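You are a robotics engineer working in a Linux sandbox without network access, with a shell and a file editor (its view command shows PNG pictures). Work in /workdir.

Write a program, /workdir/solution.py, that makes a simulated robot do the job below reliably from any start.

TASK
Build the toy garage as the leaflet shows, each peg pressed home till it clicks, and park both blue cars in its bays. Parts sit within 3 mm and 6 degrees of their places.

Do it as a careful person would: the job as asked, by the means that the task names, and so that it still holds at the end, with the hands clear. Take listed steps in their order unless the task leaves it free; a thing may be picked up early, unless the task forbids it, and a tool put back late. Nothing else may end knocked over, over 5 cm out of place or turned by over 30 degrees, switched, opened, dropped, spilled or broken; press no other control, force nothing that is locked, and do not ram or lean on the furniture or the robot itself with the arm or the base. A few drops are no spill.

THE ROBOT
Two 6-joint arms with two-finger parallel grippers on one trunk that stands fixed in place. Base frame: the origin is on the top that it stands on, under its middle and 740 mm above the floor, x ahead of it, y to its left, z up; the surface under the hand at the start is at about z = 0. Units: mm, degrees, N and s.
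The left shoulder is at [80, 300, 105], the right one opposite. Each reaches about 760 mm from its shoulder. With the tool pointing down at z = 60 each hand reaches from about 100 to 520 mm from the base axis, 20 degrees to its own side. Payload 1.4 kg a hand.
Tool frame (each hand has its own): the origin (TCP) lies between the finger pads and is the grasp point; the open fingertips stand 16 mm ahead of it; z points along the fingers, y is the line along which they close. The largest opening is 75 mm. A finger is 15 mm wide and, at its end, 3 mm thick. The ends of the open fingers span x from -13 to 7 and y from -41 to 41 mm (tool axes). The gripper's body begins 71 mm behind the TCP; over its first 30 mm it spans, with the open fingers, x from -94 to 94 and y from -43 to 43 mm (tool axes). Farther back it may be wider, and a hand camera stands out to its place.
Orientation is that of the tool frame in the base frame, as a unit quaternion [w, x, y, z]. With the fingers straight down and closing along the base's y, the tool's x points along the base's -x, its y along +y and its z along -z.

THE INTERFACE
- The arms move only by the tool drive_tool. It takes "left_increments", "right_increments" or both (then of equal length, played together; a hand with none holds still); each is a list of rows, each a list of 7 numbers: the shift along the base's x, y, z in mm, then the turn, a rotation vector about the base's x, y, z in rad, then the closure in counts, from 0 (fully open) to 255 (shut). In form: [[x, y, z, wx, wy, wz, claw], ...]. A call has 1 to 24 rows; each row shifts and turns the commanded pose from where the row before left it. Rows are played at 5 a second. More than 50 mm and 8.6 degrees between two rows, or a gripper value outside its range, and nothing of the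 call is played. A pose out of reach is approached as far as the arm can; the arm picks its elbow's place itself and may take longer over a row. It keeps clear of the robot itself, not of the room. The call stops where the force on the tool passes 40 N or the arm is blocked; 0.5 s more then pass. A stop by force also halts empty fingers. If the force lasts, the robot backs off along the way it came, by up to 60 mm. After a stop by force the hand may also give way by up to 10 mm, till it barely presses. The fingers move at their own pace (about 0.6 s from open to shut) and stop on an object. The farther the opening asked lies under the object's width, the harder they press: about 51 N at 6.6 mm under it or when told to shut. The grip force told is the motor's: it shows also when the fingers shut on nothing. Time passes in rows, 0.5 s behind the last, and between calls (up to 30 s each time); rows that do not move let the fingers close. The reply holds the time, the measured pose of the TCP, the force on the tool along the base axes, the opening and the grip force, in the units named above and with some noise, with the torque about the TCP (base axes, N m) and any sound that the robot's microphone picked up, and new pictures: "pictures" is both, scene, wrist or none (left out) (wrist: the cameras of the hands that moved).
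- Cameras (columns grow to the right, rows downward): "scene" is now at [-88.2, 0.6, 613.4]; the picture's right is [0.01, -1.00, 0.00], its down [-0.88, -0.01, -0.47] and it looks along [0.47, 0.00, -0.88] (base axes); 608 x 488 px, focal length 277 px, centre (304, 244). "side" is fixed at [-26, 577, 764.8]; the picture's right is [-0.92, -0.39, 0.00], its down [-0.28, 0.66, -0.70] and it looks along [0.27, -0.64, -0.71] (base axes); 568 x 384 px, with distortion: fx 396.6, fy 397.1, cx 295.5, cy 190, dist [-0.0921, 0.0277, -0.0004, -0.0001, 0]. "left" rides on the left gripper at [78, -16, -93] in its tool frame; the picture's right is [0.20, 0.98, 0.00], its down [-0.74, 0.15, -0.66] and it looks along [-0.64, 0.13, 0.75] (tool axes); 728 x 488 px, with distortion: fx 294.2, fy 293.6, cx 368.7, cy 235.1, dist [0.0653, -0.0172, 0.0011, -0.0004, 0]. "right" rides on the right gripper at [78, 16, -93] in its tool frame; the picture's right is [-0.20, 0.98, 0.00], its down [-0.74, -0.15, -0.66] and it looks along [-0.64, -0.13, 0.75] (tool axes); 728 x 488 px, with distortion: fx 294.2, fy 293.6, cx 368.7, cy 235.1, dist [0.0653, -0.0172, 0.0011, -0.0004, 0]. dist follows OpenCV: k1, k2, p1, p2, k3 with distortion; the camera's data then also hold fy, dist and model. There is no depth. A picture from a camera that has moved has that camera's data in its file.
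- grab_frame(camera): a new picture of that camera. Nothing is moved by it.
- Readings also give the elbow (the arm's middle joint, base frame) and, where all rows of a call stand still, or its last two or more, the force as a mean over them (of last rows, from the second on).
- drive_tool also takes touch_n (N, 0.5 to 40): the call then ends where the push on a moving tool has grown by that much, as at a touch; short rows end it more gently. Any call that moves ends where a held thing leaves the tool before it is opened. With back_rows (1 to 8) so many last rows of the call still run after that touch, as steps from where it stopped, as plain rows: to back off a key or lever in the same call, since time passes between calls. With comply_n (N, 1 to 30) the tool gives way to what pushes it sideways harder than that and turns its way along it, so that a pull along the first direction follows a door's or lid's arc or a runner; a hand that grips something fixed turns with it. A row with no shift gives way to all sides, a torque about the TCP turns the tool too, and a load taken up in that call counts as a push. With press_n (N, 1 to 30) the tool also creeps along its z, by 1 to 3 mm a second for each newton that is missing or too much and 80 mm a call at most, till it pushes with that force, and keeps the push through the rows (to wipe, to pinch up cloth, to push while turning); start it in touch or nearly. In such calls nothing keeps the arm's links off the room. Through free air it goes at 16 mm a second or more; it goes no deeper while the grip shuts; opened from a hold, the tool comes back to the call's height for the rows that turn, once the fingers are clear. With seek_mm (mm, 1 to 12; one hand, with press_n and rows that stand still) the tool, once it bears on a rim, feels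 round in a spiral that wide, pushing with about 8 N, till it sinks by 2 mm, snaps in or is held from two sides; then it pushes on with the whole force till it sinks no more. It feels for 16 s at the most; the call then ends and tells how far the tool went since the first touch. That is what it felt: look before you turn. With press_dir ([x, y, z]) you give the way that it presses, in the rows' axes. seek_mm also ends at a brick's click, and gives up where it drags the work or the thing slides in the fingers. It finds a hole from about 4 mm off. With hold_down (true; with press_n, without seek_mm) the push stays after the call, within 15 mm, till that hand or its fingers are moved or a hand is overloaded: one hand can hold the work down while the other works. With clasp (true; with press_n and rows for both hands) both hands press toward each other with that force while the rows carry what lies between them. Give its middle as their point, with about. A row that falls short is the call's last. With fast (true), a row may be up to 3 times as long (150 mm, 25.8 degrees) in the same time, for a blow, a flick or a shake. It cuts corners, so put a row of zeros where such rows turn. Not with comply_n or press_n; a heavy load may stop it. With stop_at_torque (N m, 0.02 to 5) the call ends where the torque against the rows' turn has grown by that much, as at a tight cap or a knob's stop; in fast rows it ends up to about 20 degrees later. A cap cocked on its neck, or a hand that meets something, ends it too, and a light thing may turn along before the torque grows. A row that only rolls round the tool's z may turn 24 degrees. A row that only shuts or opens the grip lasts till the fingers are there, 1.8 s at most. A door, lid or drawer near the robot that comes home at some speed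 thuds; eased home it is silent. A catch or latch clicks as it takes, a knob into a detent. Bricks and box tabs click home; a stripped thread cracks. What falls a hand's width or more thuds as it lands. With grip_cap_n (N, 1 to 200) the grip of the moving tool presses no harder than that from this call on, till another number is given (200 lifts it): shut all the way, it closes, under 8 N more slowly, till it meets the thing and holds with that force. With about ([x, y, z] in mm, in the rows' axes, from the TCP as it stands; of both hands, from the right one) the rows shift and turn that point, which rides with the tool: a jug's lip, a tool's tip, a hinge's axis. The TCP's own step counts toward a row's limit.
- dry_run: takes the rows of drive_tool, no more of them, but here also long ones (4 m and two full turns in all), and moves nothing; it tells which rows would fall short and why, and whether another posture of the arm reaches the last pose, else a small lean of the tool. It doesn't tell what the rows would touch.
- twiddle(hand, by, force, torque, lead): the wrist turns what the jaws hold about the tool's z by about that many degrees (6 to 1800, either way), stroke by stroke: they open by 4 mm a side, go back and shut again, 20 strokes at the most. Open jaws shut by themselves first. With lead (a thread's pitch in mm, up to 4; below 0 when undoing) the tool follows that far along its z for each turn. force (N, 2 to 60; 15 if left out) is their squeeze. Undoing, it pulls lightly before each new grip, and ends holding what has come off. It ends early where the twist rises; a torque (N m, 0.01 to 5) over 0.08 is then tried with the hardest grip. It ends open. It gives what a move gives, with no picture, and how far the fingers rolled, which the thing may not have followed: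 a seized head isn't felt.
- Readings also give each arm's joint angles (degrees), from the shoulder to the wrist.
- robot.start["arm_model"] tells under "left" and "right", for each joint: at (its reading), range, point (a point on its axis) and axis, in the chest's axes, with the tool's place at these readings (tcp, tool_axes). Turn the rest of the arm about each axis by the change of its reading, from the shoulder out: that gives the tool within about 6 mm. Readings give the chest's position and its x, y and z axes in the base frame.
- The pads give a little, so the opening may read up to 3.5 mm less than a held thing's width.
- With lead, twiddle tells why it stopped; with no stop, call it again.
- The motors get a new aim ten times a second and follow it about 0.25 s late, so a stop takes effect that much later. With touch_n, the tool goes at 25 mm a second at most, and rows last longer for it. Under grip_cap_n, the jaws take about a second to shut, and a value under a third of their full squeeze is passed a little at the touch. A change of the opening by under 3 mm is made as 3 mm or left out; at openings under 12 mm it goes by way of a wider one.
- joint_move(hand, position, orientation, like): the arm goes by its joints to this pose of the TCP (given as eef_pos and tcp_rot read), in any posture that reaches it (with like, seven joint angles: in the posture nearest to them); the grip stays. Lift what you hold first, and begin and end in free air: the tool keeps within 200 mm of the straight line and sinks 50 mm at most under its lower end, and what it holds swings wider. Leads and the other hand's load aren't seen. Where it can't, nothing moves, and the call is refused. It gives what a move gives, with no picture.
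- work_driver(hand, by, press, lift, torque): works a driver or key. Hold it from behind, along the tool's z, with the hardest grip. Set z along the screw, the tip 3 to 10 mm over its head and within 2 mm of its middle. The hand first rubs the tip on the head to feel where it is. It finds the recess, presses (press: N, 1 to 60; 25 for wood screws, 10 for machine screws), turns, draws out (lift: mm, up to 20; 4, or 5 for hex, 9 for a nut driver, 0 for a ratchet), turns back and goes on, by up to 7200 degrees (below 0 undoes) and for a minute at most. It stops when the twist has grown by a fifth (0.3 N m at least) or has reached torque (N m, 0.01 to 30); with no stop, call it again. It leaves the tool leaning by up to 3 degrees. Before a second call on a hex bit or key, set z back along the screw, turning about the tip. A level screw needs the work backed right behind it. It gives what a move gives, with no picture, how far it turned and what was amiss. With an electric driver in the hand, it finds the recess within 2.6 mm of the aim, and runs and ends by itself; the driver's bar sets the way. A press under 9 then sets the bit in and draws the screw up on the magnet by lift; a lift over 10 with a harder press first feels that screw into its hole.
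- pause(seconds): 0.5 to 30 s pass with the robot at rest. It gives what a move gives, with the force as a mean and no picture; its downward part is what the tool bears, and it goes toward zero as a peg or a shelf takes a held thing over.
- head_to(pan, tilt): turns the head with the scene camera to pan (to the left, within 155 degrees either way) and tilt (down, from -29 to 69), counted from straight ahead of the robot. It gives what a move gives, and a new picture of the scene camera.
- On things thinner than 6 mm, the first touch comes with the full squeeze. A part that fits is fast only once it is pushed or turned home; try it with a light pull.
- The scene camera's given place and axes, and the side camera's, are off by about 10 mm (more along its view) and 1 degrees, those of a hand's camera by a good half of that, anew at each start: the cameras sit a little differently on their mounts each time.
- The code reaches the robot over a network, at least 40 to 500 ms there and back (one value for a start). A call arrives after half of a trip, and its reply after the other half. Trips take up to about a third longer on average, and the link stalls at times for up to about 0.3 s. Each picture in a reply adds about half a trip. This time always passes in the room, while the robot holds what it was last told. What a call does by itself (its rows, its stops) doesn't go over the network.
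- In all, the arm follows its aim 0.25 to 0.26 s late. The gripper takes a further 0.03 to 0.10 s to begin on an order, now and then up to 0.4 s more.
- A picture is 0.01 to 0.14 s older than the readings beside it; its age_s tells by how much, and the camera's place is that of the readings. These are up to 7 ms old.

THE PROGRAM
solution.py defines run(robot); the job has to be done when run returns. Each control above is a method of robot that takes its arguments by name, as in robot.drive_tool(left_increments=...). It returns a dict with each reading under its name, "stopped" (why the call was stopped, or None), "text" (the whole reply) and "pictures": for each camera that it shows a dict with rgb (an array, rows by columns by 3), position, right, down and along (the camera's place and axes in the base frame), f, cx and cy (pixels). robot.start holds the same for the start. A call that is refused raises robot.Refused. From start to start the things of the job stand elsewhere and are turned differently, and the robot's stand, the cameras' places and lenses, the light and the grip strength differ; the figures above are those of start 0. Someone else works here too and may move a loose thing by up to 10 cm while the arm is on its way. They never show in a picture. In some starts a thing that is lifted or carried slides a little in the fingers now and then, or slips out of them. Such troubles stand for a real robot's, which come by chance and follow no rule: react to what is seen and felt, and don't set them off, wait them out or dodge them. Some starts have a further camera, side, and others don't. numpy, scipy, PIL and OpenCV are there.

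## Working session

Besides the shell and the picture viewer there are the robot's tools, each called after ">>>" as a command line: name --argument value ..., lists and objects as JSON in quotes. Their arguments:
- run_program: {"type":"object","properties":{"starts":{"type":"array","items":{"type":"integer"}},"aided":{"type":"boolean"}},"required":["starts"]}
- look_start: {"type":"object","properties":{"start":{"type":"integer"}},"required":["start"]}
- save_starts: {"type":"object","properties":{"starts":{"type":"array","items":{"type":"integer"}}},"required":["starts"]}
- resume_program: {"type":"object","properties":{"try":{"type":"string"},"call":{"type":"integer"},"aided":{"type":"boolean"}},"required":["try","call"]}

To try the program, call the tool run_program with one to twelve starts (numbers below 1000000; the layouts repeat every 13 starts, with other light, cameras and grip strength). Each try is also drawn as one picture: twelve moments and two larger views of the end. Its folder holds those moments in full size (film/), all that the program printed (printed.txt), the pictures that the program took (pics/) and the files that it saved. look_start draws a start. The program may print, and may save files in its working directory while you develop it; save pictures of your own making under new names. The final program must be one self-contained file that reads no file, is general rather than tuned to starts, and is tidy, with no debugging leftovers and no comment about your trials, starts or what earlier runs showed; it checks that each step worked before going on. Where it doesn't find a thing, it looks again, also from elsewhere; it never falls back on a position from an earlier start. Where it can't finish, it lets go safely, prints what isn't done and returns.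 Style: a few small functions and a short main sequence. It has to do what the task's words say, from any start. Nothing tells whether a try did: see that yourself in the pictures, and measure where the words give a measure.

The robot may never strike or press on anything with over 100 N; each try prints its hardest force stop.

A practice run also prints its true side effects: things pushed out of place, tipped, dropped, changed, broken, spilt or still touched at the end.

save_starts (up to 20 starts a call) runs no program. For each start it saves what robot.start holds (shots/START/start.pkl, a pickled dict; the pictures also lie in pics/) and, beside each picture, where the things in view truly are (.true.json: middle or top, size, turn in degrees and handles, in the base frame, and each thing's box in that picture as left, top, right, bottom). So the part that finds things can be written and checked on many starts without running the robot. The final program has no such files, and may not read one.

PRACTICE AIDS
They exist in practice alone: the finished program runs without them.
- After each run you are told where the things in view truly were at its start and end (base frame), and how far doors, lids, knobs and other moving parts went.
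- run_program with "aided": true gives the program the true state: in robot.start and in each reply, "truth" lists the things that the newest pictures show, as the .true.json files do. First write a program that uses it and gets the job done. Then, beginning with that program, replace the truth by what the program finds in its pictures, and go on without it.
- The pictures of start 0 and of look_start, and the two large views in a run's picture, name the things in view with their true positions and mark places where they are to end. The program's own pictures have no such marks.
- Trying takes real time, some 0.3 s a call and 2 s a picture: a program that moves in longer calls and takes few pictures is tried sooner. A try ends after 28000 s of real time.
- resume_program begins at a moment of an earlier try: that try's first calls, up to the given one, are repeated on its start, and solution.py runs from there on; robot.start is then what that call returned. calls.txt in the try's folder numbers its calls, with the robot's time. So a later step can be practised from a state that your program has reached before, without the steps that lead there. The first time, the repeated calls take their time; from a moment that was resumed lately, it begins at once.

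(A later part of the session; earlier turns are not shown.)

```bash
cd /workdir; cat src/h_survey.py src/j_main.py; cat dev/full.py
```

```text
# ---------------------------------------------------------------- looking round

def find_base(bench):
    """Finds the base roughly with the head's camera, turning the head if need be."""
    for pan in (None, 0, 35, -35):
        reply = bench.robot.grab_frame(camera='scene') if pan is None else bench.robot.head_to(pan=pan, tilt=62)
        view = View(reply['pictures']['scene'])
        found = candidates([view], BASE, (60, -480), (560, 480), 0)
        if found and found[0][0] > 0.6:
            base = found[0][1]
            right_way_round([view], base)
            base.place = raised(base.place, -base.place[Z, 3])
            return base
    raise Trouble('the base is not to be seen')


def look_at(bench, arm, targets, earlier=(), floor=90):
    """Takes a picture of each target that the arm can look at, each from a posture unlike the earlier ones."""
    views = []
    for target in targets:
        postures, costs = bench.outlooks(arm, target, floor)
        if len(postures):
            known = np.array([arm.parked] + [view.q for view in [*earlier, *views] if view.arm is arm])
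            change = postures[:, None] - known
            novelty = np.hypot(norm(change / [90, 60, 60, 60, 35, 130]), change[..., 1:4].sum(-1) / 25).min(1)
            effort = abs(postures - arm.lagging).sum(1) / 600
            bench.travel(arm, postures[(costs + effort - 2 * np.minimum(novelty, 1.3)).argmin()], floor)
            views.append(bench.look(arm))
    return views


def tour(bench):
    """Pictures of the base and of the table to both sides of it."""
    views, middle = [], bench.middle
    for arm in bench.arms:
        on_base = apply(bench.base.pose, [(-70, 0, 14), (0, 40, 14), (70, 0, 14), (0, -40, 14)])
        beside = [(x, middle + y * arm.side, 30) for x, y in ((250, 220), (220, 370), (420, 360), (430, 240))]
        across = [(x, middle - 250 * arm.side, 20) for x in (410, 260) if arm.side * middle > 100]
        bench.travel(bench.other(arm), bench.other(arm).parked, 90)
        views += look_at(bench, arm, [*across[::-1], *on_base, *beside])
    return views


KIT = {BASE: 1, DECK: 1, RAMP: 1, PILLAR: 4, CAR: 2, SIGN: 1, RAIL: 2, PUMP: 2, LAMP: 2}
LOOSE = np.array([5, 5, 2.5, 1.5, 1.5, 5])
FLAT = np.array([15, 15, 0.01, 0.01, 0.01, 2])


def missing(bench):
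    counts = {shape: count - sum(part.shape is shape for part in bench.parts) for shape, count in KIT.items()}
    return {shape: count for shape, count in counts.items() if count > 0}


def clash(part, other):
    """Whether the two would be in each other."""
    inner = part.shape.points - part.shape.outward * part.shape.depth[:, None]
    return (other.shape.solids.distance(apply(inv(other.pose) @ part.pose, inner)) < 0.5).mean() > 0.1


def floors_at(bench, shape, low, high):
    """The heights at which a part of that kind may rest between two corners."""
    plates = [part for part in bench.parts if part.shape in (BASE, DECK) and shape not in (BASE, DECK)
              and (abs(part.centre[:2] - (low + high) / 2) < (high - low) / 2 + 100).all()]
    return [2, *[14] * (shape is DECK), *[apply(part.pose, part.shape.key)[Z] + 1.5 for part in plates]]


def spot(bench, views, shape, low, high, floors, witnesses=2, least=0.66):
    """Adds to the bench those missing parts of a kind that enough views bear out. Returns the doubtful ones."""
    options, doubtful = [], []
    for floor in floors:
        for score, part in candidates(views, shape, low, high, floor, bench.parts, 3 * missing(bench)[shape] + 3):
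            if score > 0.3:
                near = copies(facing(views, part))
                if shape in (BASE, DECK):
                    right_way_round(near, part)
                share, _ = adjust(near, {part: LOOSE}, bench.parts, slack=2 * SLACK)[part]
                sightings = [Sighting(view, part, bench.parts, 2) for view in near]
                options.append((score, share, sum(s.count > 30 and s.hits > least * s.count for s in sightings), part))
                part.quality = options[-1][:3]  #dbg
    for score, share, clear, part in sorted(options, key=lambda option: -option[0] - option[1]):
        if shape in missing(bench) and not any(clash(part, other) for other in bench.parts + doubtful):
            if clear >= witnesses and share > least:
                bench.parts.append(part)
            elif clear and score > 0.4:
                doubtful.append(part)
    return doubtful if shape in missing(bench) else []


def spot_trays(bench, views, low, high):
    """Adds the trays to the bench, so that the fingers keep off their rims."""
    cells = np.mgrid[low[X]:high[X]:2, low[Y]:high[Y]:2, 9:10].transpose(1, 2, 3, 0)
    tinted, seen = votes(views, BROWN, cells.reshape(-1, 3))
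    brown = cv2.morphologyEx(np.uint8(tinted / seen > 0.55).reshape(cells.shape[:2]), cv2.MORPH_OPEN, np.ones((2, 2)))
    for blob in cv2.findContours(cv2.dilate(brown, np.ones((7, 7))), cv2.RETR_EXTERNAL, cv2.CHAIN_APPROX_SIMPLE)[0]:
        middle, sides, angle = cv2.minAreaRect(np.float32(low + 2 * blob[:, 0, ::-1] - 1))
        frame, options = shift(*middle) @ turn(Z, angle + 90 * (sides[0] < sides[1])), []
        for shape in TRAYS:
            spare = np.sort(sides)[::-1] - 12 - shape.size[:2]
            for corner in np.array(block(*spare, 0, 0)[::2]) if abs(spare - 20).max() < 45 else ():
                part = Part(shape, frame @ shift(*corner))
                options.append((adjust(copies(views), {part: FLAT}, bench.parts, (6, 3, 2), slack=FIXED)[part][0], part))
        if options:
            bench.parts.append(max(options, key=lambda pair: pair[0])[1])
            dbg('  tray', six(bench.parts[-1].place), np.round([o[0] for o in options], 2))  #dbg


def calibrate(bench, views):
    """Finds the arms' errors, first from the base alone, then also from the parts to both sides of it."""
    base = bench.base
    for arm in bench.arms:
        find_camera(arm, [view for view in views if view.arm is arm])
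    whole = [view for view in views if view.shows(apply(base.pose, BASE.points)).mean() > 0.55
             and norm(view.pose[:3, 3] - base.centre) < 420]
    whole = [view for view in whole if align(view, [base], [15, 15, 15, 2, 2, 3]) > 0.55]
    if any(sum(view.arm is arm for view in whole) < 2 for arm in bench.arms):
        raise Trouble("the hands' cameras do not show the base")
    adjust(whole, {base: FLAT}, (), (8, 5, 3, 2), bench.arms)
    for view in views:
        view.place(view.slack)
    for shape, floor in ((DECK, 14), (PILLAR, 2), (CAR, 2), (RAIL, 2)):
        spot(bench, views, shape, base.centre[:2] - 480, base.centre[:2] + 480, [floor], 1, 0.55)
    refine(bench, views, (8, 6, 4, 3, 2))
    bench.parts = [base]


def refine(bench, views, reaches):
    adjust(views, {part: FLAT if part is bench.base else LOOSE for part in bench.parts}, bench.parts, reaches, bench.arms)


def search(bench, views, near, doubtful=()):
    """Looks round, starting near that point, till the whole kit is known."""
    middle = bench.middle
    cells = np.mgrid[-20:500:40, middle - 460:middle + 461:40, 15:16].reshape(3, -1).T
    looks, visited = sum(view.covers(cells) for view in views) + np.zeros(len(cells)), [np.full(3, 9e3)]
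    for _ in range(30):
        if missing(bench):
            hints = [part.centre for part in doubtful if (norm(np.array(visited) - part.centre) < 25).sum() < 2]
            target = hints[0] if hints else cells[(norm(cells - near) + 250 * looks).argmin()]
            visited.append(target)
            looks += norm(cells - target) < 50
            seen = look_anywhere(bench, target, views)
            dbg('  search', target, len(seen), {s.name: n for s, n in missing(bench).items()}, len(doubtful))  #dbg
            if seen:
                views += seen
                looks += seen[0].covers(cells)
                low, high = target[:2] - 170, target[:2] + 170
                doubtful = [part for part in doubtful if part.shape in missing(bench) and norm(part.centre - target) > 100]
                for shape in missing(bench):
                    doubtful += spot(bench, views, shape, low, high, floors_at(bench, shape, low, high))
                del views[:-24]


def look_anywhere(bench, target, earlier, floor=90):
    """A picture of the target by the nearer arm that can look at it, with an empty hand if possible."""
    for arm in sorted(bench.arms, key=lambda arm: (bool(arm.load), abs(norm(arm.foot[:2, 3] - target[:2]) - 220))):
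        if len(bench.outlooks(arm, target, floor)[0]) > 3:
            bench.park(bench.other(arm))
            return look_at(bench, arm, [target], earlier[-2:], floor)
    return []


def survey(bench):
    """Finds the base, the arms' errors and all the parts."""
    for arm in bench.arms:
        arm.errors = np.zeros(18)
    bench.base = find_base(bench)
    bench.parts, bench.middle = [bench.base], bench.base.centre[Y]
    bench.fence(440)
    views = tour(bench)
    calibrate(bench, views)
    low, high, doubtful = np.array([-60, bench.middle - 520]), np.array([520, bench.middle + 480]), []
    for shape in missing(bench):
        doubtful += spot(bench, views, shape, low, high, [14 if shape is DECK else 2])
    refine(bench, views, (3, 2))
    search(bench, views, np.median([part.centre for part in bench.parts], 0), doubtful)
    refine(bench, views, (3, 2))
    spot_trays(bench, views, low, high + 20)
    bench.fence(max(440, *[part.centre[X] + 20 for part in bench.parts]))


# ---------------------------------------------------------------- the job

def on_deck(x, y):
    return shift(x - 61, y, 90)


# The leaflet's steps: a kind of part and its seats on the base.
STEPS = [(PUMP, [shift(x, 0, 14) for x in (-85, -37)]),
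         (PILLAR, [shift(x, y, 14) for x in (-122, 0) for y in (-68, 68)]),
         (DECK, [shift(-61, 0, 84)]),
         (RAMP, [shift(76.1, 0, 14)]),
         (SIGN, [on_deck(-62, 0)]),
         (LAMP, [on_deck(-62, y) for y in (-41, 41)]),
         (CAR, [on_deck(0, y) for y in (-34, 34)]),
         (RAIL, [on_deck(0, y) for y in (-73, 73)])]


def jobs(bench):
    """The seats that are still empty, in the leaflet's order; within a step, the far ones first."""
    built = np.array([part.place[:3, 3] for part in bench.parts if part.carrier is bench.base] + [np.zeros(3)])
    return [(shape, seat) for shape, seats in STEPS for seat in sorted(seats, key=lambda s: -(bench.base.pose @ s)[X, 3])
            if norm(built - seat[:3, 3]).min() > 1]


def check_cars(bench):
    """Looks once more at the cars, which nothing holds in their bays."""
    for car in [part for part in bench.parts if part.shape is CAR]:
        for view in look_anywhere(bench, car.centre, []):
            check_car(bench, view, car, car.place)


def look_round(bench):
    """Surveys the table, a second and a third time if need be."""
    for _ in range(2):
        try:
            return survey(bench)
        except Trouble as mishap:
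            print(mishap)
    return survey(bench)


def build(bench):
    """Mounts one part after the other, recovering from mishaps."""
    trouble, checked = None, False
    while not checked:
        left = len(jobs(bench))
        try:
            if trouble:
                recover(bench, trouble)
            if left:
                dbg_mark(bench, jobs(bench)[0][0].name)  #dbg
                mount(bench, *jobs(bench)[0])
            else:
                check_cars(bench)
                checked = True
            trouble, bench.mishaps = None, 0
        except Trouble as mishap:
            print(mishap)
            trouble, bench.mishaps, bench.patience = mishap, bench.mishaps + 1, bench.patience - 1
            if bench.mishaps > 8 or not bench.patience:
                raise


def withdraw(bench):
    """Lays down what is still held and takes both hands away from the garage."""
    for arm in sorted(bench.arms, key=lambda arm: -abs(arm.lagging - arm.parked).max()):
        for _ in range(3):
            try:
                get_clear(bench, arm)
                if arm.load:
                    set_aside(bench, arm)
                bench.park(arm)
                break
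            except Trouble as mishap:
                print(mishap)


def run(robot):
    bench = Bench(robot)
    try:
        look_round(bench)
        build(bench)
        print('The garage is built and both cars are parked.')
    except Trouble as trouble:
        print(f'Giving up: {trouble}. Not in place:', ', '.join(shape.name for shape, _ in jobs(bench)) if bench.base else 'all')
    if bench.base:
        withdraw(bench)
import sys; sys.path.insert(0,'/workdir/dev')
from drv import *
def run(robot): wrap(robot,core.run)
```

```bash
cd /workdir; cat src/i_skills.py
```

```text
# ---------------------------------------------------------------- handling parts

HELD = np.array([3, 0.5, 3, 0.7, 4, 0.7])
STILL_HELD = np.array([0.7, 0.4, 0.7, 0.5, 1, 0.5])
SEEN_HELD = np.array([3, 2, 3, 1, 3, 1])
RESTING = np.array([1, 1, 1, 0.7, 0.7, 1.5])
SLIDING = np.array([1.5, 1.5, 0.01, 0.01, 0.01, 1])
PARKED_CAR = np.array([3, 3, 0.5, 0.3, 0.3, 4])
ASTRAY = np.array([3, 3, 3, 0.6, 0.6, 0.6])


class Gone(Trouble):
    """A part is not where it was."""

    def __init__(self, part):
        super().__init__(f'a {part.shape.name} is not where it was')
        self.part = part


def agreement(found):
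    """Above zero if the outlines were mostly found."""
    return sum((share - 0.45) * count for part, (share, count) in found.items() if part.shape not in TRAYS)


def bearings(bench, view, marks, rough=False):
    """Corrects the reckoning of the arm that took the view, and the marks' places.

    Returns the share found of each mark's outline, and the number of samples looked for.
    """
    shown, found = [part for part in marks if view.shows(apply(part.pose, part.shape.points[:60])).mean() > 0.1], {}
    if shown:
        doubts = {part: FIXED if part.carrier else SLIDING if part.shape in (BASE, *TRAYS) else RESTING for part in shown}
        places, fits = [part.place for part in shown], []
        for spread in ([0, 0, 0, 0, 0, 0], [4, 4, 4, 1, 1, 1], [9, 9, 9, 1.5, 1.5, 1.5])[rough:]:
            for part, place in zip(shown, places):
                part.place = place
            view.place()
            if any(spread):
                align(view, [part for part in shown if part.shape not in TRAYS] or shown, spread)
            found = adjust([view], doubts, bench.parts, (6, 4, 2.5, 2)[not rough:], slack=ASTRAY)
            fits.append((agreement(found), found, view.slack, [part.place for part in shown]))
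            if min(share + (count < 30 or part.shape in TRAYS) for part, (share, count) in found.items()) > 0.6:
                break
        _, found, slack, fitted = max(fits, key=lambda fit: fit[0])
        view.place(slack)
        dbg_view(bench, view, found)  #dbg
        if agreement(found) > 0:
            view.arm.drift, places = view.tool @ inv(view.arm.pose) @ view.arm.drift, fitted
        for part, place in zip(shown, places):
            part.place = place
        view.place()
    return found


def check_load(bench, arm, views=(), doubts=STILL_HELD):
    """Finds how the part sits in the hand, from the views or else from a new one of the hand's own camera."""
    load, views, spread = arm.load, views or [bench.look(arm)], HELD
    if any(view.arm is arm for view in views):
        slid = load.place @ arm.grasp
        load.place = twist(np.r_[slid[:3, 3], rotvec(slid)] * [1, 0, 1, 0, 1, 0]) @ inv(arm.grasp)
    else:
        doubts = spread = SEEN_HELD
    fit = arm.gap > 1.5 and track(views, load, doubts, spread, bench.parts)
    dbg_load(bench, arm, views, fit)  #dbg
    if fit < 0.4:
        raise Gone(load)


def opening(bench, arm, tool, gap):
    """How wide to open for a grasp: wider than needed, where there is room for it."""
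    q, other = arm.solve(tool @ BACK_OFF, LEAN), bench.other(arm).lagging
    room = np.array([bench.clearance(arm, q, hand_balls(gap + 6 * k), 0, other=other).min() for k in range(6)])
    return min(75, gap + 6 * max(0, (np.minimum.accumulate(room) > min(room[0], 2.5) - 0.5).sum() - 3))


def sight(bench, arm, part, marks, rough):
    """Makes sure where the part lies from the hand that is to take it."""
    view = bench.look(arm)
    found = bearings(bench, view, marks, rough)
    if part.carrier:
        if agreement(found) < 0 and found[part][1] > 25:
            raise Trouble(f'the {arm.name} hand does not see what it is to take')
    elif track([view], part, LOOSE / 2, LOOSE, bench.parts) < 0.5:
        raise Gone(part)
    for mark, (share, count) in found.items():
        if count > 80 and share < 0.2 and mark.shape in KIT and mark is not part and not bench.mishaps:
            raise Gone(mark.carrier or mark)


def take(bench, arm, part, number, marks):
    """Brings the open hand round the part, looking twice on the way, and shuts it."""
    grasps = GRASPS[part.shape]
    grasp, width, arm.leeway = grasps.poses[number], grasps.widths[number], grasps.gaps[number]
    arm.open(opening(bench, arm, part.pose @ grasp, arm.leeway))
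    dbg('  open', arm.gap, arm.leeway)  #dbg
    bench.travel(arm, arm.solve(part.pose @ grasp @ BACK_OFF[3], LEAN), min(part.lowest, 4))
    for rough, ahead, allowed in ((True, BACK_OFF[1], 4), (False, EYE, 2.5)):
        sight(bench, arm, part, marks, rough)
        if not rough:
            arm.settle(part.pose @ grasp @ BACK_OFF[1], (0, 0, 10), [2.5, 2.5, 4, 4, 4, 4], tries=2)
        arm.line(part.pose @ grasp @ ahead)
        dbg('  line', six(inv(part.pose @ grasp @ ahead) @ arm.pose), arm.force)  #dbg
        if norm(arm.force) > TOUCH and norm((inv(part.pose @ grasp @ ahead) @ arm.pose)[:3, 3]) > allowed + 1.5:
            arm.line(arm.pose @ BACK_OFF[2], must=False)
            raise Trouble(f'the {arm.name} hand has met something')
    arm.settle(part.pose @ grasp, (0, 0, 5), [1.5, 1.5, 1.5, 3, 3, 3])
    dbg('  at grasp', six(inv(part.pose @ grasp) @ arm.pose), arm.force)  #dbg
    arm.relax()
    place = inv(arm.pose) @ part.pose
    arm.open(0)
    dbg('  gap', arm.gap, width, arm.force)  #dbg
    if not max(1.5, 0.6 * width - 1) < arm.gap < width + 5:
        let_go(arm)
        raise Trouble(f'the {arm.name} hand has missed') if part.carrier else Gone(part)
    arm.load, arm.grasp, part.carrier, part.place = part, grasp, arm, place


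def let_go(arm):
    """Opens the hand a little and draws it back."""
    arm.load = None
    arm.open(arm.leeway)
    arm.line(arm.pose @ BACK_OFF[3], must=False)


def fetch(bench, shape, seat):
    """Picks up whichever loose part of that kind suits the seat best, but first one that lies on the garage."""
    loose = [part for part in bench.parts if part.shape is shape and not part.carrier]
    if not loose:
        raise Trouble(f'no {shape.name} is to be seen')
    part, arm, number = choose_pick(bench, [part for part in loose if part.lowest > 10] or loose, bench.base.pose @ seat)
    dbg('pick', part.shape.name, part.centre, arm.name, number, (part.pose @ GRASPS[part.shape].poses[number])[:3, 2])  #dbg
    bench.park(bench.other(arm))
    part.source = part.pose
    marks = [mark for mark in bench.parts if norm(mark.centre - part.centre) < max(130, mark.shape.radius + 30)]
    take(bench, arm, part, number, marks)
    arm.line(raised(arm.pose, 35), must=False)
    check_load(bench, arm, doubts=HELD / 2)
    return part


def hand_over(bench, part, number, posture):
    giver, taker = part.carrier, bench.other(part.carrier)
    dbg('hand over', number, posture)  #dbg
    bench.park(taker)
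    bench.travel(giver, posture)
    check_load(bench, giver)
    take(bench, taker, part, number, [part])
    let_go(giver)
    bench.park(giver)
    check_load(bench, taker, doubts=HELD / 2)


def pass_on(bench, part, seat):
    """Passes the part from hand to hand till it is held so that it can be seated. Returns the seat, turned to suit."""
    for hand_overs in (3, 2, 1, 0):
        arm = part.carrier
        direct = seat_costs(bench, arm, part, bench.base.pose @ seat, inv(part.place)[None], np.array([arm.leeway]))[:, 0]
        dbg('  direct', arm.name, direct)  #dbg
        if direct.min() < HAND_OVER_COST + 1 or not hand_overs:
            break
        costs = costs_to_go(bench, part, bench.base.pose @ seat, hand_overs - 1)[int(arm is bench.arms[0])]
        costs += GRASPS[part.shape].meeting(inv(part.place), arm.leeway) + bench.rng.random(len(costs)) * bench.mishaps
        cost, number, posture = choose_hand_over(bench, part, costs)
        dbg('  via', costs.min(), cost)  #dbg
        if cost >= direct.min():
            break
        hand_over(bench, part, number, posture)
    if not np.isfinite(direct.min()):
        set_aside(bench, part.carrier)
        raise Gone(part)
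    return seat @ part.shape.turns[direct.argmin()]


def set_aside(bench, arm):
    """Lays what the hand holds back where it came from or on a free spot near it, if need be as it hangs."""
    part, count = arm.load, 2000
    hanging = shift(*-part.centre[:2], -part.lowest) @ part.pose
    kinds = bench.rng.integers(len(part.shape.rests) + 1, size=count)
    spots = bench.rng.uniform([130, bench.middle - 420, 4], [430, bench.middle + 420, 4], (count, 3))
    poses = shift(*spots.T) @ turn(Z, bench.rng.uniform(0, 360, count)) @ np.array([hanging, *part.shape.rests])[kinds]
    poses[0], kinds[0] = raised(part.source, 2), 1
    costs = norm(poses[:, :3, 3] - part.source[:3, 3]) / 100 + 20 * (kinds == 0)
    for other in bench.parts:
        if other is not part:
            room = np.minimum(other.shape.solids.distance(apply(inv(other.pose) @ poses, part.shape.points[:90])).min(1),
                              part.shape.solids.distance(apply(inv(poses) @ other.pose, other.shape.points[:40])).min(1))
            costs += 10 * np.maximum((1.5 if other.shape in TRAYS else 12) - room, 0)
    tools = poses @ inv(part.place)
    costs += stop_costs(bench, arm, part, tools, np.full(count, arm.leeway), 2)[0]
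    if not np.isfinite(costs.min()):
        raise Trouble(f'there is no room to lay the {part.shape.name} down')
    bench.park(bench.other(arm))
    bench.travel(arm, arm.solve(raised(tools[costs.argmin()], 35), LEAN))
    for height in range(20, -10, -4):
        if arm.force[Z] < 3:
            arm.line(raised(tools[costs.argmin()], height), must=False)
    arm.relax()
    part.attach(None)
    let_go(arm)


def push(arm, tool, point, forces):
    """Pushes ever harder, straight down, from that pose of the tool. Tells whether something has snapped home."""
    q = arm.solve(tool)
    try:
        for force in forces:
            if 'snap' not in arm.heard:
                arm.drive([q + arm.sag + strain(arm.frames(q), apply(tool, point), -force * UPRIGHT)], 2)
                dbg('  press', force, apply(arm.pose, point) - apply(tool, point), arm.force)  #dbg
    except Trouble as stop:
        print(stop)
    arm.drive([q + arm.sag])
    return 'snap' in arm.heard


PEG_HEIGHT = {PUMP: 9, PILLAR: 10, DECK: 12, RAMP: 9, SIGN: 9, LAMP: 9, RAIL: 8, CAR: 0}
STAND_OFF = 3


class Seating:
    """Bringing a held part into its seat."""

    def __init__(self, bench, part, seat):
        self.bench, self.part, self.seat, self.arm = bench, part, seat, part.carrier
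        self.socket, self.contact, self.lookers = shift(*part.shape.socket), PEG_HEIGHT[part.shape], [self.arm]
        self.marks = [p for p in bench.parts if bench.base in (p, p.carrier) and (p.place[Z, 3] > 80) == (seat[Z, 3] > 85)]

    @property
    def home(self):
        """The tool's pose when the part is seated."""
        return self.bench.base.pose @ self.seat @ inv(self.part.place)

    @property
    def point(self):
        """The socket, in the tool's frame."""
        return (self.part.place @ self.socket)[:3, 3]

    @property
    def off(self):
        """How far the socket is from its place."""
        return apply(self.arm.pose, self.point) - apply(self.home, self.point)

    def look(self, rough=False):
        views = [self.bench.look(arm) for arm in self.lookers]
        views = [view for view in views if agreement(bearings(self.bench, view, self.marks, rough)) > 5]
        if not views:
            raise Gone(self.bench.base)
        check_load(self.bench, self.arm, views)
        dbg('  off', self.off, rotvec(self.arm.pose @ inv(self.home)))  #dbg

    def call_watcher(self):
        """Has the other hand look on from another side; for the deck, which hides its seat, that hand alone looks."""
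        bench, watcher, socket = self.bench, self.bench.other(self.arm), apply(self.arm.pose, self.point)
        postures, costs = bench.outlooks(watcher, socket, 30, self.arm.lagging)
        if len(postures):
            eyes = apply(watcher.frames(postures)[-1], watcher.camera[:3, 3])
            own = unit(apply(self.arm.pose, self.arm.camera[:3, 3]) - socket)
            costs += 3 * (unit(eyes - socket) @ own) ** 2 + abs(postures - watcher.lagging).sum(1) / 400
            costs -= 5 * np.array([bench.unhidden(self.part, eye) for eye in eyes])
            costs -= bench.clearance(watcher, postures, bench.laden(watcher), -50, other=self.arm.lagging) / 8
            dbg('  watcher', len(postures), eyes[costs.argmin()] - socket, bench.unhidden(self.part, eyes[costs.argmin()]))  #dbg
            watcher.open(75)
            bench.travel(watcher, postures[costs.argmin()], 30)
            self.lookers = [watcher] if self.part.shape is DECK else [watcher, self.arm]

    def approach(self):
        """Comes to stand just over the seat; the ramp comes from the side, to keep off the deck."""
        aside = shift(*self.bench.base.pose[:3, X] * 16 * (self.part.shape is RAMP))
        self.bench.travel(self.arm, self.arm.solve(aside @ raised(self.home, self.contact + 28), LEAN))
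        if self.part.shape is DECK or self.bench.mishaps:
            self.call_watcher()
        self.look(rough=True)
        self.arm.line(raised(self.home, self.contact + STAND_OFF + 1.5))

    def aim(self, offset):
        """Lines the socket up with that offset from its place, on the arc that the shoulder alone will take it."""
        arc = jacobian(self.arm.frames(self.arm.lagging), apply(self.arm.pose, self.point))[1]
        slant, lean = arc[:2] / arc[Z], min(2, 55 / self.part.shape.radius)
        goal = shift(*offset + slant * STAND_OFF, self.contact + STAND_OFF) @ self.home
        self.arm.settle(goal, self.point, [0.45, 0.45, 1.5, 1.3 * lean, 1.3 * lean, 0.8 * lean], slant, 4)
        return arc[Z]

    def peck(self, offset):
        """Lowers the part onto its peg and, if it catches there, jiggles it. Tells whether it has slipped over it."""
        arm, shoulder = self.arm, np.eye(6)[1]
        sinking = self.aim(offset)
        dbg('  aimed', offset, self.off, rotvec(self.arm.pose @ inv(self.home)))  #dbg
        stroke = (self.contact - 6 - self.off[Z]) / sinking
        arm.drive([arm.q + arm.sag + shoulder * (arm.friction(arm.q) + stroke * share) for share in np.linspace(0, 1, 5)], 2)
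        dbg('  pecked', self.off, arm.force)  #dbg
        if self.off[Z] > self.contact - 4:
            frames, socket, pressing = arm.frames(arm.q), apply(arm.pose, self.point), arm.aim
            circle = turn(Z, np.arange(0, 720, 45))[:, :3, X] * min(2.2, 1 + 0.3 * arm.force[Z])
            arm.drive([*[pressing + strain(frames, socket, force) for force in circle], pressing])
            dbg('  jiggled', self.off, arm.force)  #dbg
        if self.off[Z] > self.contact - 4:
            self.look()
        return self.off[Z] < self.contact - 3

    def press(self):
        """Pushes the part down. Tells whether it is home: the deck, which has no catch, when it is low enough."""
        self.arm.line(self.home)
        dbg('  down', self.off, self.arm.force)  #dbg
        if self.part.shape is DECK:
            push(self.arm, self.home, self.point, (6, 12))
            self.look()
            return self.off[Z] < 2 and norm(rotvec(self.arm.pose @ inv(self.home))) < 3
        return push(self.arm, self.home, self.point, (10, 17, 22, 27, 31))

    def search(self, tries):
        """Tries where the peg most likely is, by what is seen and by where the part has landed so far."""
        eye = apply(self.lookers[-1].pose, self.lookers[-1].camera[:3, 3])
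        pegs = self.bench.rng.normal(size=(1500, 4)) @ np.r_[0.6 * np.eye(3), [1.3 * unit(eye - self.part.centre)]]
        near, odds = abs(pegs[:, None, :2] - pegs[:200, :2]).max(2) < 0.9, np.ones(len(pegs))
        for k in range(tries):
            self.look()
            if self.peck(pegs[(odds @ near).argmax(), :2] * (k > 0)) and self.press():
                return True
            miss = self.off - pegs - self.contact * UPRIGHT
            odds *= np.where(abs(miss[:, :2]).max(1) < 1, 0.25, 1) * (np.exp(-miss[:, Z] ** 2 / 2) + 0.1)
            self.arm.line(raised(self.arm.pose, self.contact + STAND_OFF + 2 - self.off[Z]))
        return False

    def press_home(self):
        self.approach()
        if self.lookers == [self.arm]:
            if self.search(3):
                return
            self.arm.line(raised(self.arm.pose, 6))
            self.call_watcher()
            self.look(rough=True)
        if not self.search(6):
            raise Trouble(f'the {self.part.shape.name} does not go home')

    def set_down(self):
        arm = self.arm
        self.approach()
        self.look()
        sinking = self.aim(np.zeros(2))
        arm.drive([arm.q + arm.sag + np.eye(6)[1] * (arm.friction(arm.q) - (self.off[Z] + 2) / sinking)], 3)
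        dbg('  down', self.off, self.arm.force)  #dbg
        arm.relax()


def check_car(bench, view, car, seat):
    """Counts the car as parked if it is seen to stand well within its bay."""
    bearings(bench, view, [part for part in bench.parts if part.carrier is bench.base and part.shape is not CAR
                           and part.place[Z, 3] > 80], True)
    car.carrier, car.place = bench.base, seat
    fit = track([view], car, PARKED_CAR, PARKED_CAR, bench.parts)
    off = inv(seat) @ car.place
    dbg('  parked', fit, six(off))  #dbg
    if fit < 0.5 or norm(off[:2, 3]) > 2.2 or norm(rotvec(off)) > 4.5:
        car.attach(None)
        raise Gone(car) if fit < 0.5 else Trouble('a car stands askew')
    car.place = seat


def mount(bench, shape, seat):
    """Brings one part of that kind into the seat."""
    part = next((arm.load for arm in bench.arms if arm.load), None) or fetch(bench, shape, seat)
    seat = pass_on(bench, part, seat)
    arm, seating = part.carrier, Seating(bench, part, seat)
    dbg('seat', arm.name, seating.home[:3, 2], six(inv(part.place)))  #dbg
    arm.heard = ''
    try:
        seating.set_down() if shape is CAR else seating.press_home()
    except Trouble:
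        if 'snap' not in arm.heard:
            raise
    if shape is CAR:
        part.attach(None)
        let_go(arm)
        check_car(bench, bench.look(arm), part, seat)
    else:
        part.carrier, part.place = bench.base, seat
        let_go(arm)


def refind_base(bench):
    """Looks for the base again, with all that is built on it."""
    base, views = bench.base, []
    top = max([90] + [part.centre[Z] + part.shape.size[Z] / 2 for part in bench.parts if part.carrier is base])
    for target in apply(base.pose, [(90, 0, 14), (0, 50, 14), (0, -50, 14), (-60, 0, 14)]):
        views += look_anywhere(bench, target, views, top)
    found = candidates(views, BASE, base.centre - 220, base.centre + 220, 0)
    if not found or found[0][0] < 0.4:
        raise Trouble('the base is not to be seen')
    place = raised(found[0][1].place, -found[0][1].place[Z, 3])
    base.place = max(place, place @ turn(Z, 180), key=lambda pose: pose[:3, X] @ base.place[:3, X])
    adjust(views, {base: FLAT}, bench.parts)


def get_clear(bench, arm):
    """Draws a hand back that is close to something."""
    if bench.clearance(arm, arm.lagging[None], bench.laden(arm), other=bench.other(arm).lagging)[0] < 12:
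        arm.line(raised(arm.pose, 25) if arm.load else arm.pose @ BACK_OFF[2], must=False)


def recover(bench, trouble):
    """Gets the hands free and the picture of the table right again."""
    gone = getattr(trouble, 'part', None)
    for arm in bench.arms:
        if arm.load:
            arm.drive(still=3)
            if arm.gap < 1.5:
                gone, arm.load = arm.load, None
                gone.attach(None)
        if not arm.load and arm.claw == 255:
            arm.open(arm.leeway)
    for arm in sorted(bench.arms, key=lambda arm: bool(arm.load)):
        get_clear(bench, arm)
        if arm.load and arm.load is gone:
            set_aside(bench, arm)
    if gone is bench.base:
        refind_base(bench)
    elif gone in bench.parts:
        bench.parts.remove(gone)
    if missing(bench):
        search(bench, [], (gone or bench.base).centre * [1, 1, 0])
    for arm in bench.arms:
        if bench.other(arm).load:
            bench.park(arm)
```

```bash
cd /workdir; cat dev/drv.py; cat dev/seg.sh dev/pecks.py dev/w1.py dev/w2.py
```

```text
# development driver: logs, overlays, checkpoints
from dv import *
import traceback, copyreg, io
SHAPES={s.name:s for s in KINDS.values()}; SHAPES.update({f'tray{k}':s for k,s in enumerate(TRAYS)})
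class P(pickle.Pickler):
    def persistent_id(s,o):
        if isinstance(o,Shape): return next(k for k,v in SHAPES.items() if v is o)
        if isinstance(o,(Spy,Replay,Fake)): return 'robot'
        if isinstance(o,np.ndarray) and o.dtype==np.uint8 and o.ndim==3: return 'rgb'
def dump(o,f): P(open(f,'wb')).dump(o)
def undump(f,robot=None):
    class U(pickle.Unpickler):
        def persistent_load(s,k): return robot if k=='robot' else None if k=='rgb' else SHAPES[k]
    return U(open(f,'rb')).load()
PLAIN=None
def hooks(robot):
    def drive(arm,rows,opt,r):
        odd={k:v for k,v in r.items() if k not in robot.start and 'joints allow' not in k and 'mean force' not in k and k not in('truth',)}
        odd={k:v for k,v in odd.items() if not k.startswith('stop')}
        if odd or r['stopped']: print(f'    [{robot.n}] {arm.name} {str(r["stopped"] or "").replace("; the commanded pose is now the measured one","")} {odd}',flush=True)
    def view(bench,v,found):
        s=' '.join(f'{p.shape.name}:{a:.2f}/{n}' for p,(a,n) in found.items())
        print(f'    [{v.n}] look {v.arm.name} {np.array(v.slack)} {s}',flush=True)
        cv2.imwrite(f'v{v.n:04d}.jpg',draw(v,list(found)+[a.load for a in bench.arms if a.load])[:,:,::-1],[1,92])
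    def load(bench,arm,views,fit):
        extra=''
        if robot.truth:
            tb=[t for t in robot.truth if t['name']=='garage base']; c=[t for t in robot.truth if KINDS.get(t['name']) is arm.load.shape]
            if tb and c:
                mine=arm.load.pose; t=min(c,key=lambda t:norm(apply(mine,arm.load.shape.centre)-t['centre']))
                extra=f" truth-mine {apply(inv(truth_part(tb[0]).pose),t['centre'])-apply(inv(bench.base.pose)@mine,arm.load.shape.centre)} tilt {t['tilt']}/{np.degrees(np.arccos(mine[2,2])):.0f}"
        print(f'    [{robot.n}] load {arm.name} {fit:.2f} slid {six(arm.load.place@arm.grasp)}{extra}',flush=True)
        for v in views: cv2.imwrite(f'h{v.n:04d}.jpg',draw(v,[arm.load])[:,:,::-1],[1,92])
    core.dbg_load=load
    init=View.__init__
    def init2(s,*a,**k): init(s,*a,**k); s.n=robot.n
    View.__init__=init2
    def mark(bench,name):
        dump(bench,f'cp{robot.n:04d}.pkl'); print(f'== checkpoint {robot.n} {name} cpu {time.process_time():.0f} clock {robot.last.get("clock")}',flush=True)
    def state(bench,arm): dump((bench,arm.name,None,None),f's{robot.n:04d}.pkl')
    core.dbg_drive,core.dbg_view,core.dbg_mark,core.dbg_state=drive,view,mark,state
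def wrap(robot,body,n0=0):
    sys.stdout=open('out.txt','w'); robot=Spy(robot,False); robot.n=n0; hooks(robot)
    try: body(robot)
    except Exception: print(traceback.format_exc())
    print('cpu',time.process_time(),robot.n)
    pickle.dump(robot.log,open('log.pkl','wb')); sys.stdout.flush()
def rest_of_job(bench):
    bench.patience=40; build(bench); withdraw(bench)
import re
def pic_of(d,n,cam):
    "the picture of call n"
    fs=sorted((f for f in glob.glob(f'{d}/pics/*.png') if not os.path.basename(f).startswith('000_')),key=lambda f:int(os.path.basename(f).split('_')[0])); log=pickle.load(open(f'{d}/log.pkl','rb'))
    k=sum(1 for name,a,r in log[1:n] if a.get('pictures') or name in('grab_frame','head_to')); assert fs[k].endswith(cam+'.png'),fs[k]
    return np.ascontiguousarray(cv2.imread(fs[k])[:,:,::-1])
def load_log(d):
    "the Spy log with the pictures put back"
    log=pickle.load(open(f'{d}/log.pkl','rb')); fs=sorted((f for f in glob.glob(f'{d}/pics/*.png') if not os.path.basename(f).startswith('000_')),key=lambda f:int(os.path.basename(f).split('_')[0])); k=0
    for i,(n,a,r) in enumerate(log):
        if i and r.get('pictures'):
            (cam,p),=r['pictures'].items(); f=fs[k]; k+=1; assert f.endswith(cam+'.png'),(f,cam); r['pictures']=Lazy(cam,p,f)
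    return log
class Lazy:
    def __init__(s,cam,base,f): s.cam,s.base,s.f=cam,base,f
    def get(s,k): return s[k] if k==s.cam else None
    def __getitem__(s,k): return dict(s.base,rgb=np.ascontiguousarray(cv2.imread(s.f)[:,:,::-1]))
def crop(v,parts,focus,k=4,half=(75,75),raw=False):
    u=v.pixel(apply(v.sees(focus),focus.shape.centre)); x0=int(np.clip(u[0]-half[0],0,728-2*half[0])); y0=int(np.clip(u[1]-half[1],0,488-2*half[1]))
    im=draw(v,[] if raw else parts,k,not raw); return im[y0*k:(y0+2*half[1])*k,x0*k:(x0+2*half[0])*k]
def replay(d,cp,body,onview,n0=None):
    "re-runs body(bench) from a checkpoint on the logged replies"
    log=load_log(d); n=int(cp); r=Replay(log); r.k=n-(n0 or 0); bench=undump(f'{d}/cp{n:04d}.pkl',r)
    core.dbg=lambda *a:None; core.dbg_view=lambda b,a,v,f:onview(r.k+(n0 or 0),b,a,v,f)
    try: body(bench)
    except (AssertionError,IndexError,Trouble) as e: print('replay ended',repr(e))
    return bench
def next_job(bench):
    n=sum(p.carrier is bench.base for p in bench.parts); return list(jobs(bench))[n]
def state_at(d,n,n0=0):
    "bench, arm, marks, rough as they were at the look of call n; bearings() can be run on them"
    bench,name,rough,marks=undump(f'{d}/s{n:04d}.pkl',Fake(None)); arm=bench.arms[name=='right']
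    arm.picture['rgb']=pic_of(d,n-n0,name); bench.look=lambda a:bench.view(a,a.picture)
    return bench,arm,marks,rough
def joint_steps(d):
    "(call, arm, aims through the call, q before, q after, reply) for each drive"
    log=pickle.load(open(f'{d}/log.pkl','rb')); b=Bench(Fake(log[0][2])); T={a:chain(a.foot,a.q)[-1] for a in b.arms}; out=[]
    for n,(name,k,r) in enumerate(log):
        for a in b.arms:
            if name=='drive_tool' and a.name+'_increments' in k:
                aims=[unchain(a.foot,T[a])]; q0=a.q
                for row in k[a.name+'_increments']:
                    M=T[a].copy(); M[:3,3]+=row[:3]; M[:3,:3]=Rotation.from_rotvec(row[3:6]).as_matrix()@M[:3,:3]; T[a]=M; aims.append(unchain(a.foot,M))
                a.take(dict(r,pictures={})); out.append((n,a.name,np.array(aims),q0,a.q,r))
                if r['stopped']: T[a]=chain(a.foot,a.q)[-1]
    return out
def state(d,n,n0=0):
    "bench, arm, view at the look of call n"
    d=d if '/' in d else '/workdir/runs/'+d
    bench,name,_,_=undump(f'{d}/s{n:04d}.pkl',Fake(None)); arm=bench.arms[name=='right']; arm.picture['rgb']=pic_of(d,n-n0,name)
    return bench,arm,bench.view(arm,arm.picture)
def big(v,parts,k=2,rows=340):
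    im=cv2.resize(v.rgb,None,fx=k,fy=k,interpolation=cv2.INTER_CUBIC)
    for p in parts:
        pts,al,col,out=visible_edges(v,p,parts)
        for u,o in zip(v.pixel(pts),out): cv2.circle(im,tuple(np.round((u+.5)*k-.5).astype(int)),2,(0,255,255) if o==1 else (255,0,255) if o>.2 else (255,255,0),-1)
    return im[:rows*k]
#!/bin/bash
# seg.sh RUN kind nth [maxlines] : compact log of the nth checkpoint of that kind
awk -v k="$2" -v n="$3" '/^== checkpoint/{on=0; if($4==k){c++; if(c==n) on=1}} on' /workdir/runs/$1/out.txt | grep -v "track\|  open\|  line\|  press [12]\|aimed\|  direct\|  via" | sed 's/ [a-z]*:[0-9.]*\/[0-9]\b//g; s/  */ /g; s/\[ /[/g; s/tray:[0-9./]*//g' | cut -c1-150 | head -${4:-60}
import sys,re,glob
for d in sorted(glob.glob(f'/workdir/runs/{sys.argv[1]}_start*'),key=lambda d:int(d.split('start')[1])):
    out=[]; cur=None
    for l in open(d+'/out.txt'):
        if l.startswith('== checkpoint'): cur=[l.split()[3][:3],'']; out.append(cur)
        elif cur is None: continue
        elif l.startswith('hand over'): cur[1]+='H'
        elif l.startswith('  watcher'): cur[1]+='W'
        elif l.startswith('  pecked'): cur[1]+='.'
        elif l.startswith('  jiggled'): cur[1]=cur[1][:-1]+'j'
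        elif l.startswith('  down'): cur[1]+='d'
        elif re.match('(the|a|no|there) ',l): cur[1]+='!'
    print(d.split('start')[1],' '.join(a+':'+b for a,b in out))
# collect the seating looks of a run: (dir, call, rough, level, picture file)
from drv import *
out=[]
for d in sorted(glob.glob(f'/workdir/runs/{sys.argv[1]}_start*')):
    fs=sorted((f for f in glob.glob(f'{d}/pics/*.png') if not os.path.basename(f).startswith('000_')),key=lambda f:int(os.path.basename(f).split('_')[0])); log=pickle.load(open(f'{d}/log.pkl','rb'))
    calls=[n for n,(name,a,r) in enumerate(log) if n and (a.get('pictures') or name in('grab_frame','head_to'))]; pic=dict(zip(calls,fs))
    kind=None; phase=None
    for l in open(d+'/out.txt'):
        if l.startswith('== check'): kind=l.split()[3]; phase=None
        elif l.startswith(('pick','hand over')): phase=l.split()[0]; first=2
        elif l.startswith('seat '): phase='seat'; holder=l.split()[1]; seen=set()
        elif (m:=re.match(r'    \[(\d+)\] look (\w+)',l)) and phase:
            n=int(m[1]); rough=(m[2] not in seen) if phase=='seat' else first==2
            if phase=='seat': seen.add(m[2])
            else: first-=1
            out.append(dict(d=d,n=n,kind=kind,phase=phase,arm=m[2],rough=rough,own=phase=='seat' and m[2]==holder,pic=pic[n],line=l.strip()))
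pickle.dump(out,open(f'/workdir/tmp/looks{sys.argv[1]}.pkl','wb'))
import collections; print(collections.Counter((o['phase'],o['rough'],o['own']) for o in out))
from drv import *
core.dbg=lambda *a:None
def load(o):
    bench,name,_,_=undump(f"{o['d']}/s{o['n']:04d}.pkl",Fake(None)); arm=bench.arms[name=='right']; arm.picture['rgb']=np.ascontiguousarray(cv2.imread(o['pic'])[:,:,::-1])
    v=bench.view(arm,arm.picture); top=o['kind'] in('sign','lamp','car','railing')
    marks=[p for p in bench.parts if bench.base in (p,p.carrier) and (p.place[2,3]>80)==top]
    return bench,arm,v,[p for p in marks if v.shows(apply(p.pose,p.shape.points[:60])).mean()>0.1]
def fit(bench,v,shown,reaches):
    doubts={p:FIXED if p.carrier else SLIDING for p in shown}
    found=adjust([v],doubts,bench.parts,reaches,slack=ASTRAY)
    c=sum(Sighting(v,p,bench.parts,2).closeness for p in shown)
    return c[0]/max(c[1],1),c[0]-0.45*c[1],v.slack,[p.place for p in shown],inv(v.pose)@bench.base.pose
if __name__=='__main__':
    L=[o for o in pickle.load(open('/workdir/tmp/looks023.pkl','rb')) if o['phase']=='seat' and o['rough']][int(sys.argv[1])::2]; R=[]
    for o in L:
        bench,arm,v,shown=load(o)
        if not shown: continue
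        places=[p.place for p in shown]; res={}
        def reset(sl=(0,)*6,pl=places):
            for p,q in zip(shown,pl): p.place=q
            v.place(sl)
        for nm,spread in (('0',None),('4',[4,4,4,1,1,1]),('9',[9,9,9,1.5,1.5,1.5])):
            reset(); t=time.time()
            if spread: align(v,shown,spread)
            ta=time.time()-t; s0=v.slack
            for rn,reaches in (('a',(6,4,2.5,2)),('b',(20,14,9,6,4,2.5,2))):
                reset(s0); t=time.time(); r=res[nm+rn]=(*fit(bench,v,shown,reaches),ta+time.time()-t)
                reset(r[2],r[3]); t=time.time(); res[nm+rn+'+']=(*fit(bench,v,shown,(16,12,8,5,3,2)),r[5]+time.time()-t)
        R.append((o,res))
    pickle.dump(R,open(f'/workdir/tmp/w2_{sys.argv[1]}.pkl','wb'))
```

```bash
cd /workdir; for s in 14 15 16 17 18 19 21 22 24 25; do echo "--- $s"; grep -v "^ \|^==\|^pick\|^seat\|^hand over" runs/023_start$s/out.txt | uniq -c | cut -c1-150; done; python dev/pecks.py 023
```

```text
--- 14
      1 The garage is built and both cars are parked.
      1 cpu 126.742971566 932
--- 15
      1 the left arm cannot reach so far
      3 the left hand does not see what it is to take
      1 the left hand has missed
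      2 the left hand does not see what it is to take
      1 a base is not where it was
      1 the base is not to be seen
      1 the right hand has met something
      1 the right arm was stopped: stopped in row 10 (right hand): the held thing left the tool; the commanded pose is now the measured one
      1 The garage is built and both cars are parked.
      1 cpu 153.588924852 1195
--- 16
      4 the deck does not go home
      1 the left hand has met something
      9 the left arm cannot go that way
      1 Giving up: the left arm cannot go that way. Not in place: lamp, car, car, railing, railing
      1 cpu 129.469334144 1273
--- 17
      1 The garage is built and both cars are parked.
      1 cpu 135.425639286 1015
--- 18
      2 the pump does not go home
      1 the pillar does not go home
      1 the left hand has met something
      1 the deck does not go home
      1 a sign is not where it was
      1 the right hand has missed
      1 The garage is built and both cars are parked.
      1 cpu 134.660581624 1569
--- 19
      4 the left hand has missed
      1 the right arm cannot go that way
      1 the lamp does not go home
      2 a car stands askew
      1 The garage is built and both cars are parked.
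      1 cpu 141.687542984 1234
--- 21
      1 no free way for the left arm
      1 The garage is built and both cars are parked.
      1 cpu 132.014559319 1047
--- 22
      1 a car stands askew
      1 The garage is built and both cars are parked.
      1 cpu 115.644104483 915
--- 24
      1 the right hand has met something
      3 the deck does not go home
      1 a deck is not where it was
      5 no deck is to be seen
      1 Giving up: no deck is to be seen. Not in place: deck, ramp, sign, lamp, lamp, car, car, railing, railing
      1 cpu 156.476391313 1433
--- 25
      2 the deck does not go home
      2 the lamp does not go home
      1 a lamp is not where it was
      1 a car stands askew
      1 The garage is built and both cars are parked.
      1 cpu 144.525604874 1324
14 pum:H.d pum:H.d pil:jjjdWj.d pil:.d pil:HH.d pil:HH.d dec:Wjd ram:jd sig:jd lam:jd lam:jd car:d car:HHd rai:Hjd rai:H.d
15 pum:Hjd pum:Hjj.d pil:.d pil:jd pil:.d pil:HH! pil:H! pil:H! pil:H! pil:H! pil:H! pil:H! pil:HW.d dec:Wj.d ram:HH!! ram:Wjd sig:HHjj.d lam:.d lam:.d car:d car:d rai:! rai:! rai:HWjd.d rai:Hj.d
16 pum:H.d pum:HHH.d pil:.d pil:HH.d pil:HHjj.d pil:HHHjd dec:Wjdjjj.dj! dec:Wjjjjjj! dec:Wjj.d.d.dj! dec:Wjjjj.d.d! dec:W.d ram:HH! ram:HWj.d sig:HH.d lam:.d lam:! lam:! lam:! lam:! lam:! lam:! lam:! lam:! lam:!
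17 pum:H.d pum:H.d pil:.d pil:.d pil:.d pil:HHHj.d dec:W.d ram:jjjW.d sig:HHjd lam:jd lam:.d car:d car:d rai:H.d rai:Hjj.d
18 pum:Hjdjd.dWjjjjjj! pum:Wjjjjjj! pum:Wjjjjd pum:H.d pil:jjjWjjjjjj! pil:W.d pil:.d pil:! pil:W.d pil:Hjd dec:HWjjjjjj! dec:Wjjjjjd ram:j.d sig:! sig:Wjj.d lam:.d lam:.d car:H! car:HHWd car:HHHd rai:.d rai:jjjW.d
19 pum:.d pum:H.d pil:.d pil:.d pil:.d pil:HHj.d dec:W.d ram:HH! ram:H! ram:H! ram:H! ram:HW! ram:Wj.d sig:.d lam:.d lam:jjjW.d.d.djd.dj! lam:Wj.d car:d! car:Wd car:d! car:Wd rai:H.d rai:H.d
21 pum:H.d pum:H.d pil:.d pil:jjjWj.d pil:j.d pil:HH.d dec:W.d ram:HH! ram:W.d sig:j.d lam:.d lam:jj.d car:HHd car:Hd rai:Hj.d rai:H.d
22 pum:.d pum:H.d pil:jjd pil:jjd pil:.d pil:jd dec:W.d ram:jjjWjjd sig:.d lam:j.d lam:jd car:d! car:Wd car:HHd rai:HHjd rai:Hj.d
24 pum:! pum:HHW.d pum:HH.d pil:.d pil:.d pil:.d pil:HH.d dec:HHWjjjjjj! dec:Wjjj.d.d.d! dec:Wj.d.d.djj! dec:! dec:! dec:! dec:! dec:! dec:!
25 pum:HH.d pum:HH.d pil:.d pil:.d pil:.d pil:.d dec:Wj.djjjj! dec:Wjjjj.dj! dec:W.d ram:jjd sig:j.d lam:jjjW.d lam:jjjWjjjjjj! lam:Wjjjjjj! lam:! lam:W.d car:d! car:Wd car:HHd rai:jd rai:HHjd
```

```bash
cd /workdir; grep -n "^== check\|^the \|^a " runs/023_start18/out.txt | cut -c1-100 | head -60
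```

```text
4:== checkpoint 77 pump cpu 25 clock 171.7
167:the pump does not go home
168:== checkpoint 259 pump cpu 46 clock 489.1
255:the pump does not go home
256:== checkpoint 344 pump cpu 51 clock 632.3
317:== checkpoint 411 pump cpu 54 clock 744.1
360:== checkpoint 473 pillar cpu 59 clock 852.2
496:the pillar does not go home
497:== checkpoint 604 pillar cpu 67 clock 1077.1
518:== checkpoint 630 pillar cpu 68 clock 1115.8
548:== checkpoint 671 pillar cpu 71 clock 1182.8
557:the left hand has met something
558:== checkpoint 684 pillar cpu 72 clock 1203.9
591:== checkpoint 725 pillar cpu 79 clock 1268.4
635:== checkpoint 795 deck cpu 84 clock 1390.2
735:the deck does not go home
736:== checkpoint 907 deck cpu 90 clock 1590.8
802:== checkpoint 963 ramp cpu 94 clock 1694.5
843:== checkpoint 1014 sign cpu 96 clock 1781.9
854:a sign is not where it was
858:== checkpoint 1056 sign cpu 102 clock 1864.2
917:== checkpoint 1142 lamp cpu 107 clock 2010.1
946:== checkpoint 1182 lamp cpu 109 clock 2077.7
976:== checkpoint 1226 car cpu 111 clock 2144.8
1001:the right hand has missed
1002:== checkpoint 1270 car cpu 114 clock 2226.8
1048:== checkpoint 1332 car cpu 118 clock 2338.1
1117:== checkpoint 1434 railing cpu 123 clock 2529.1
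1148:== checkpoint 1474 railing cpu 126 clock 2594.3
```

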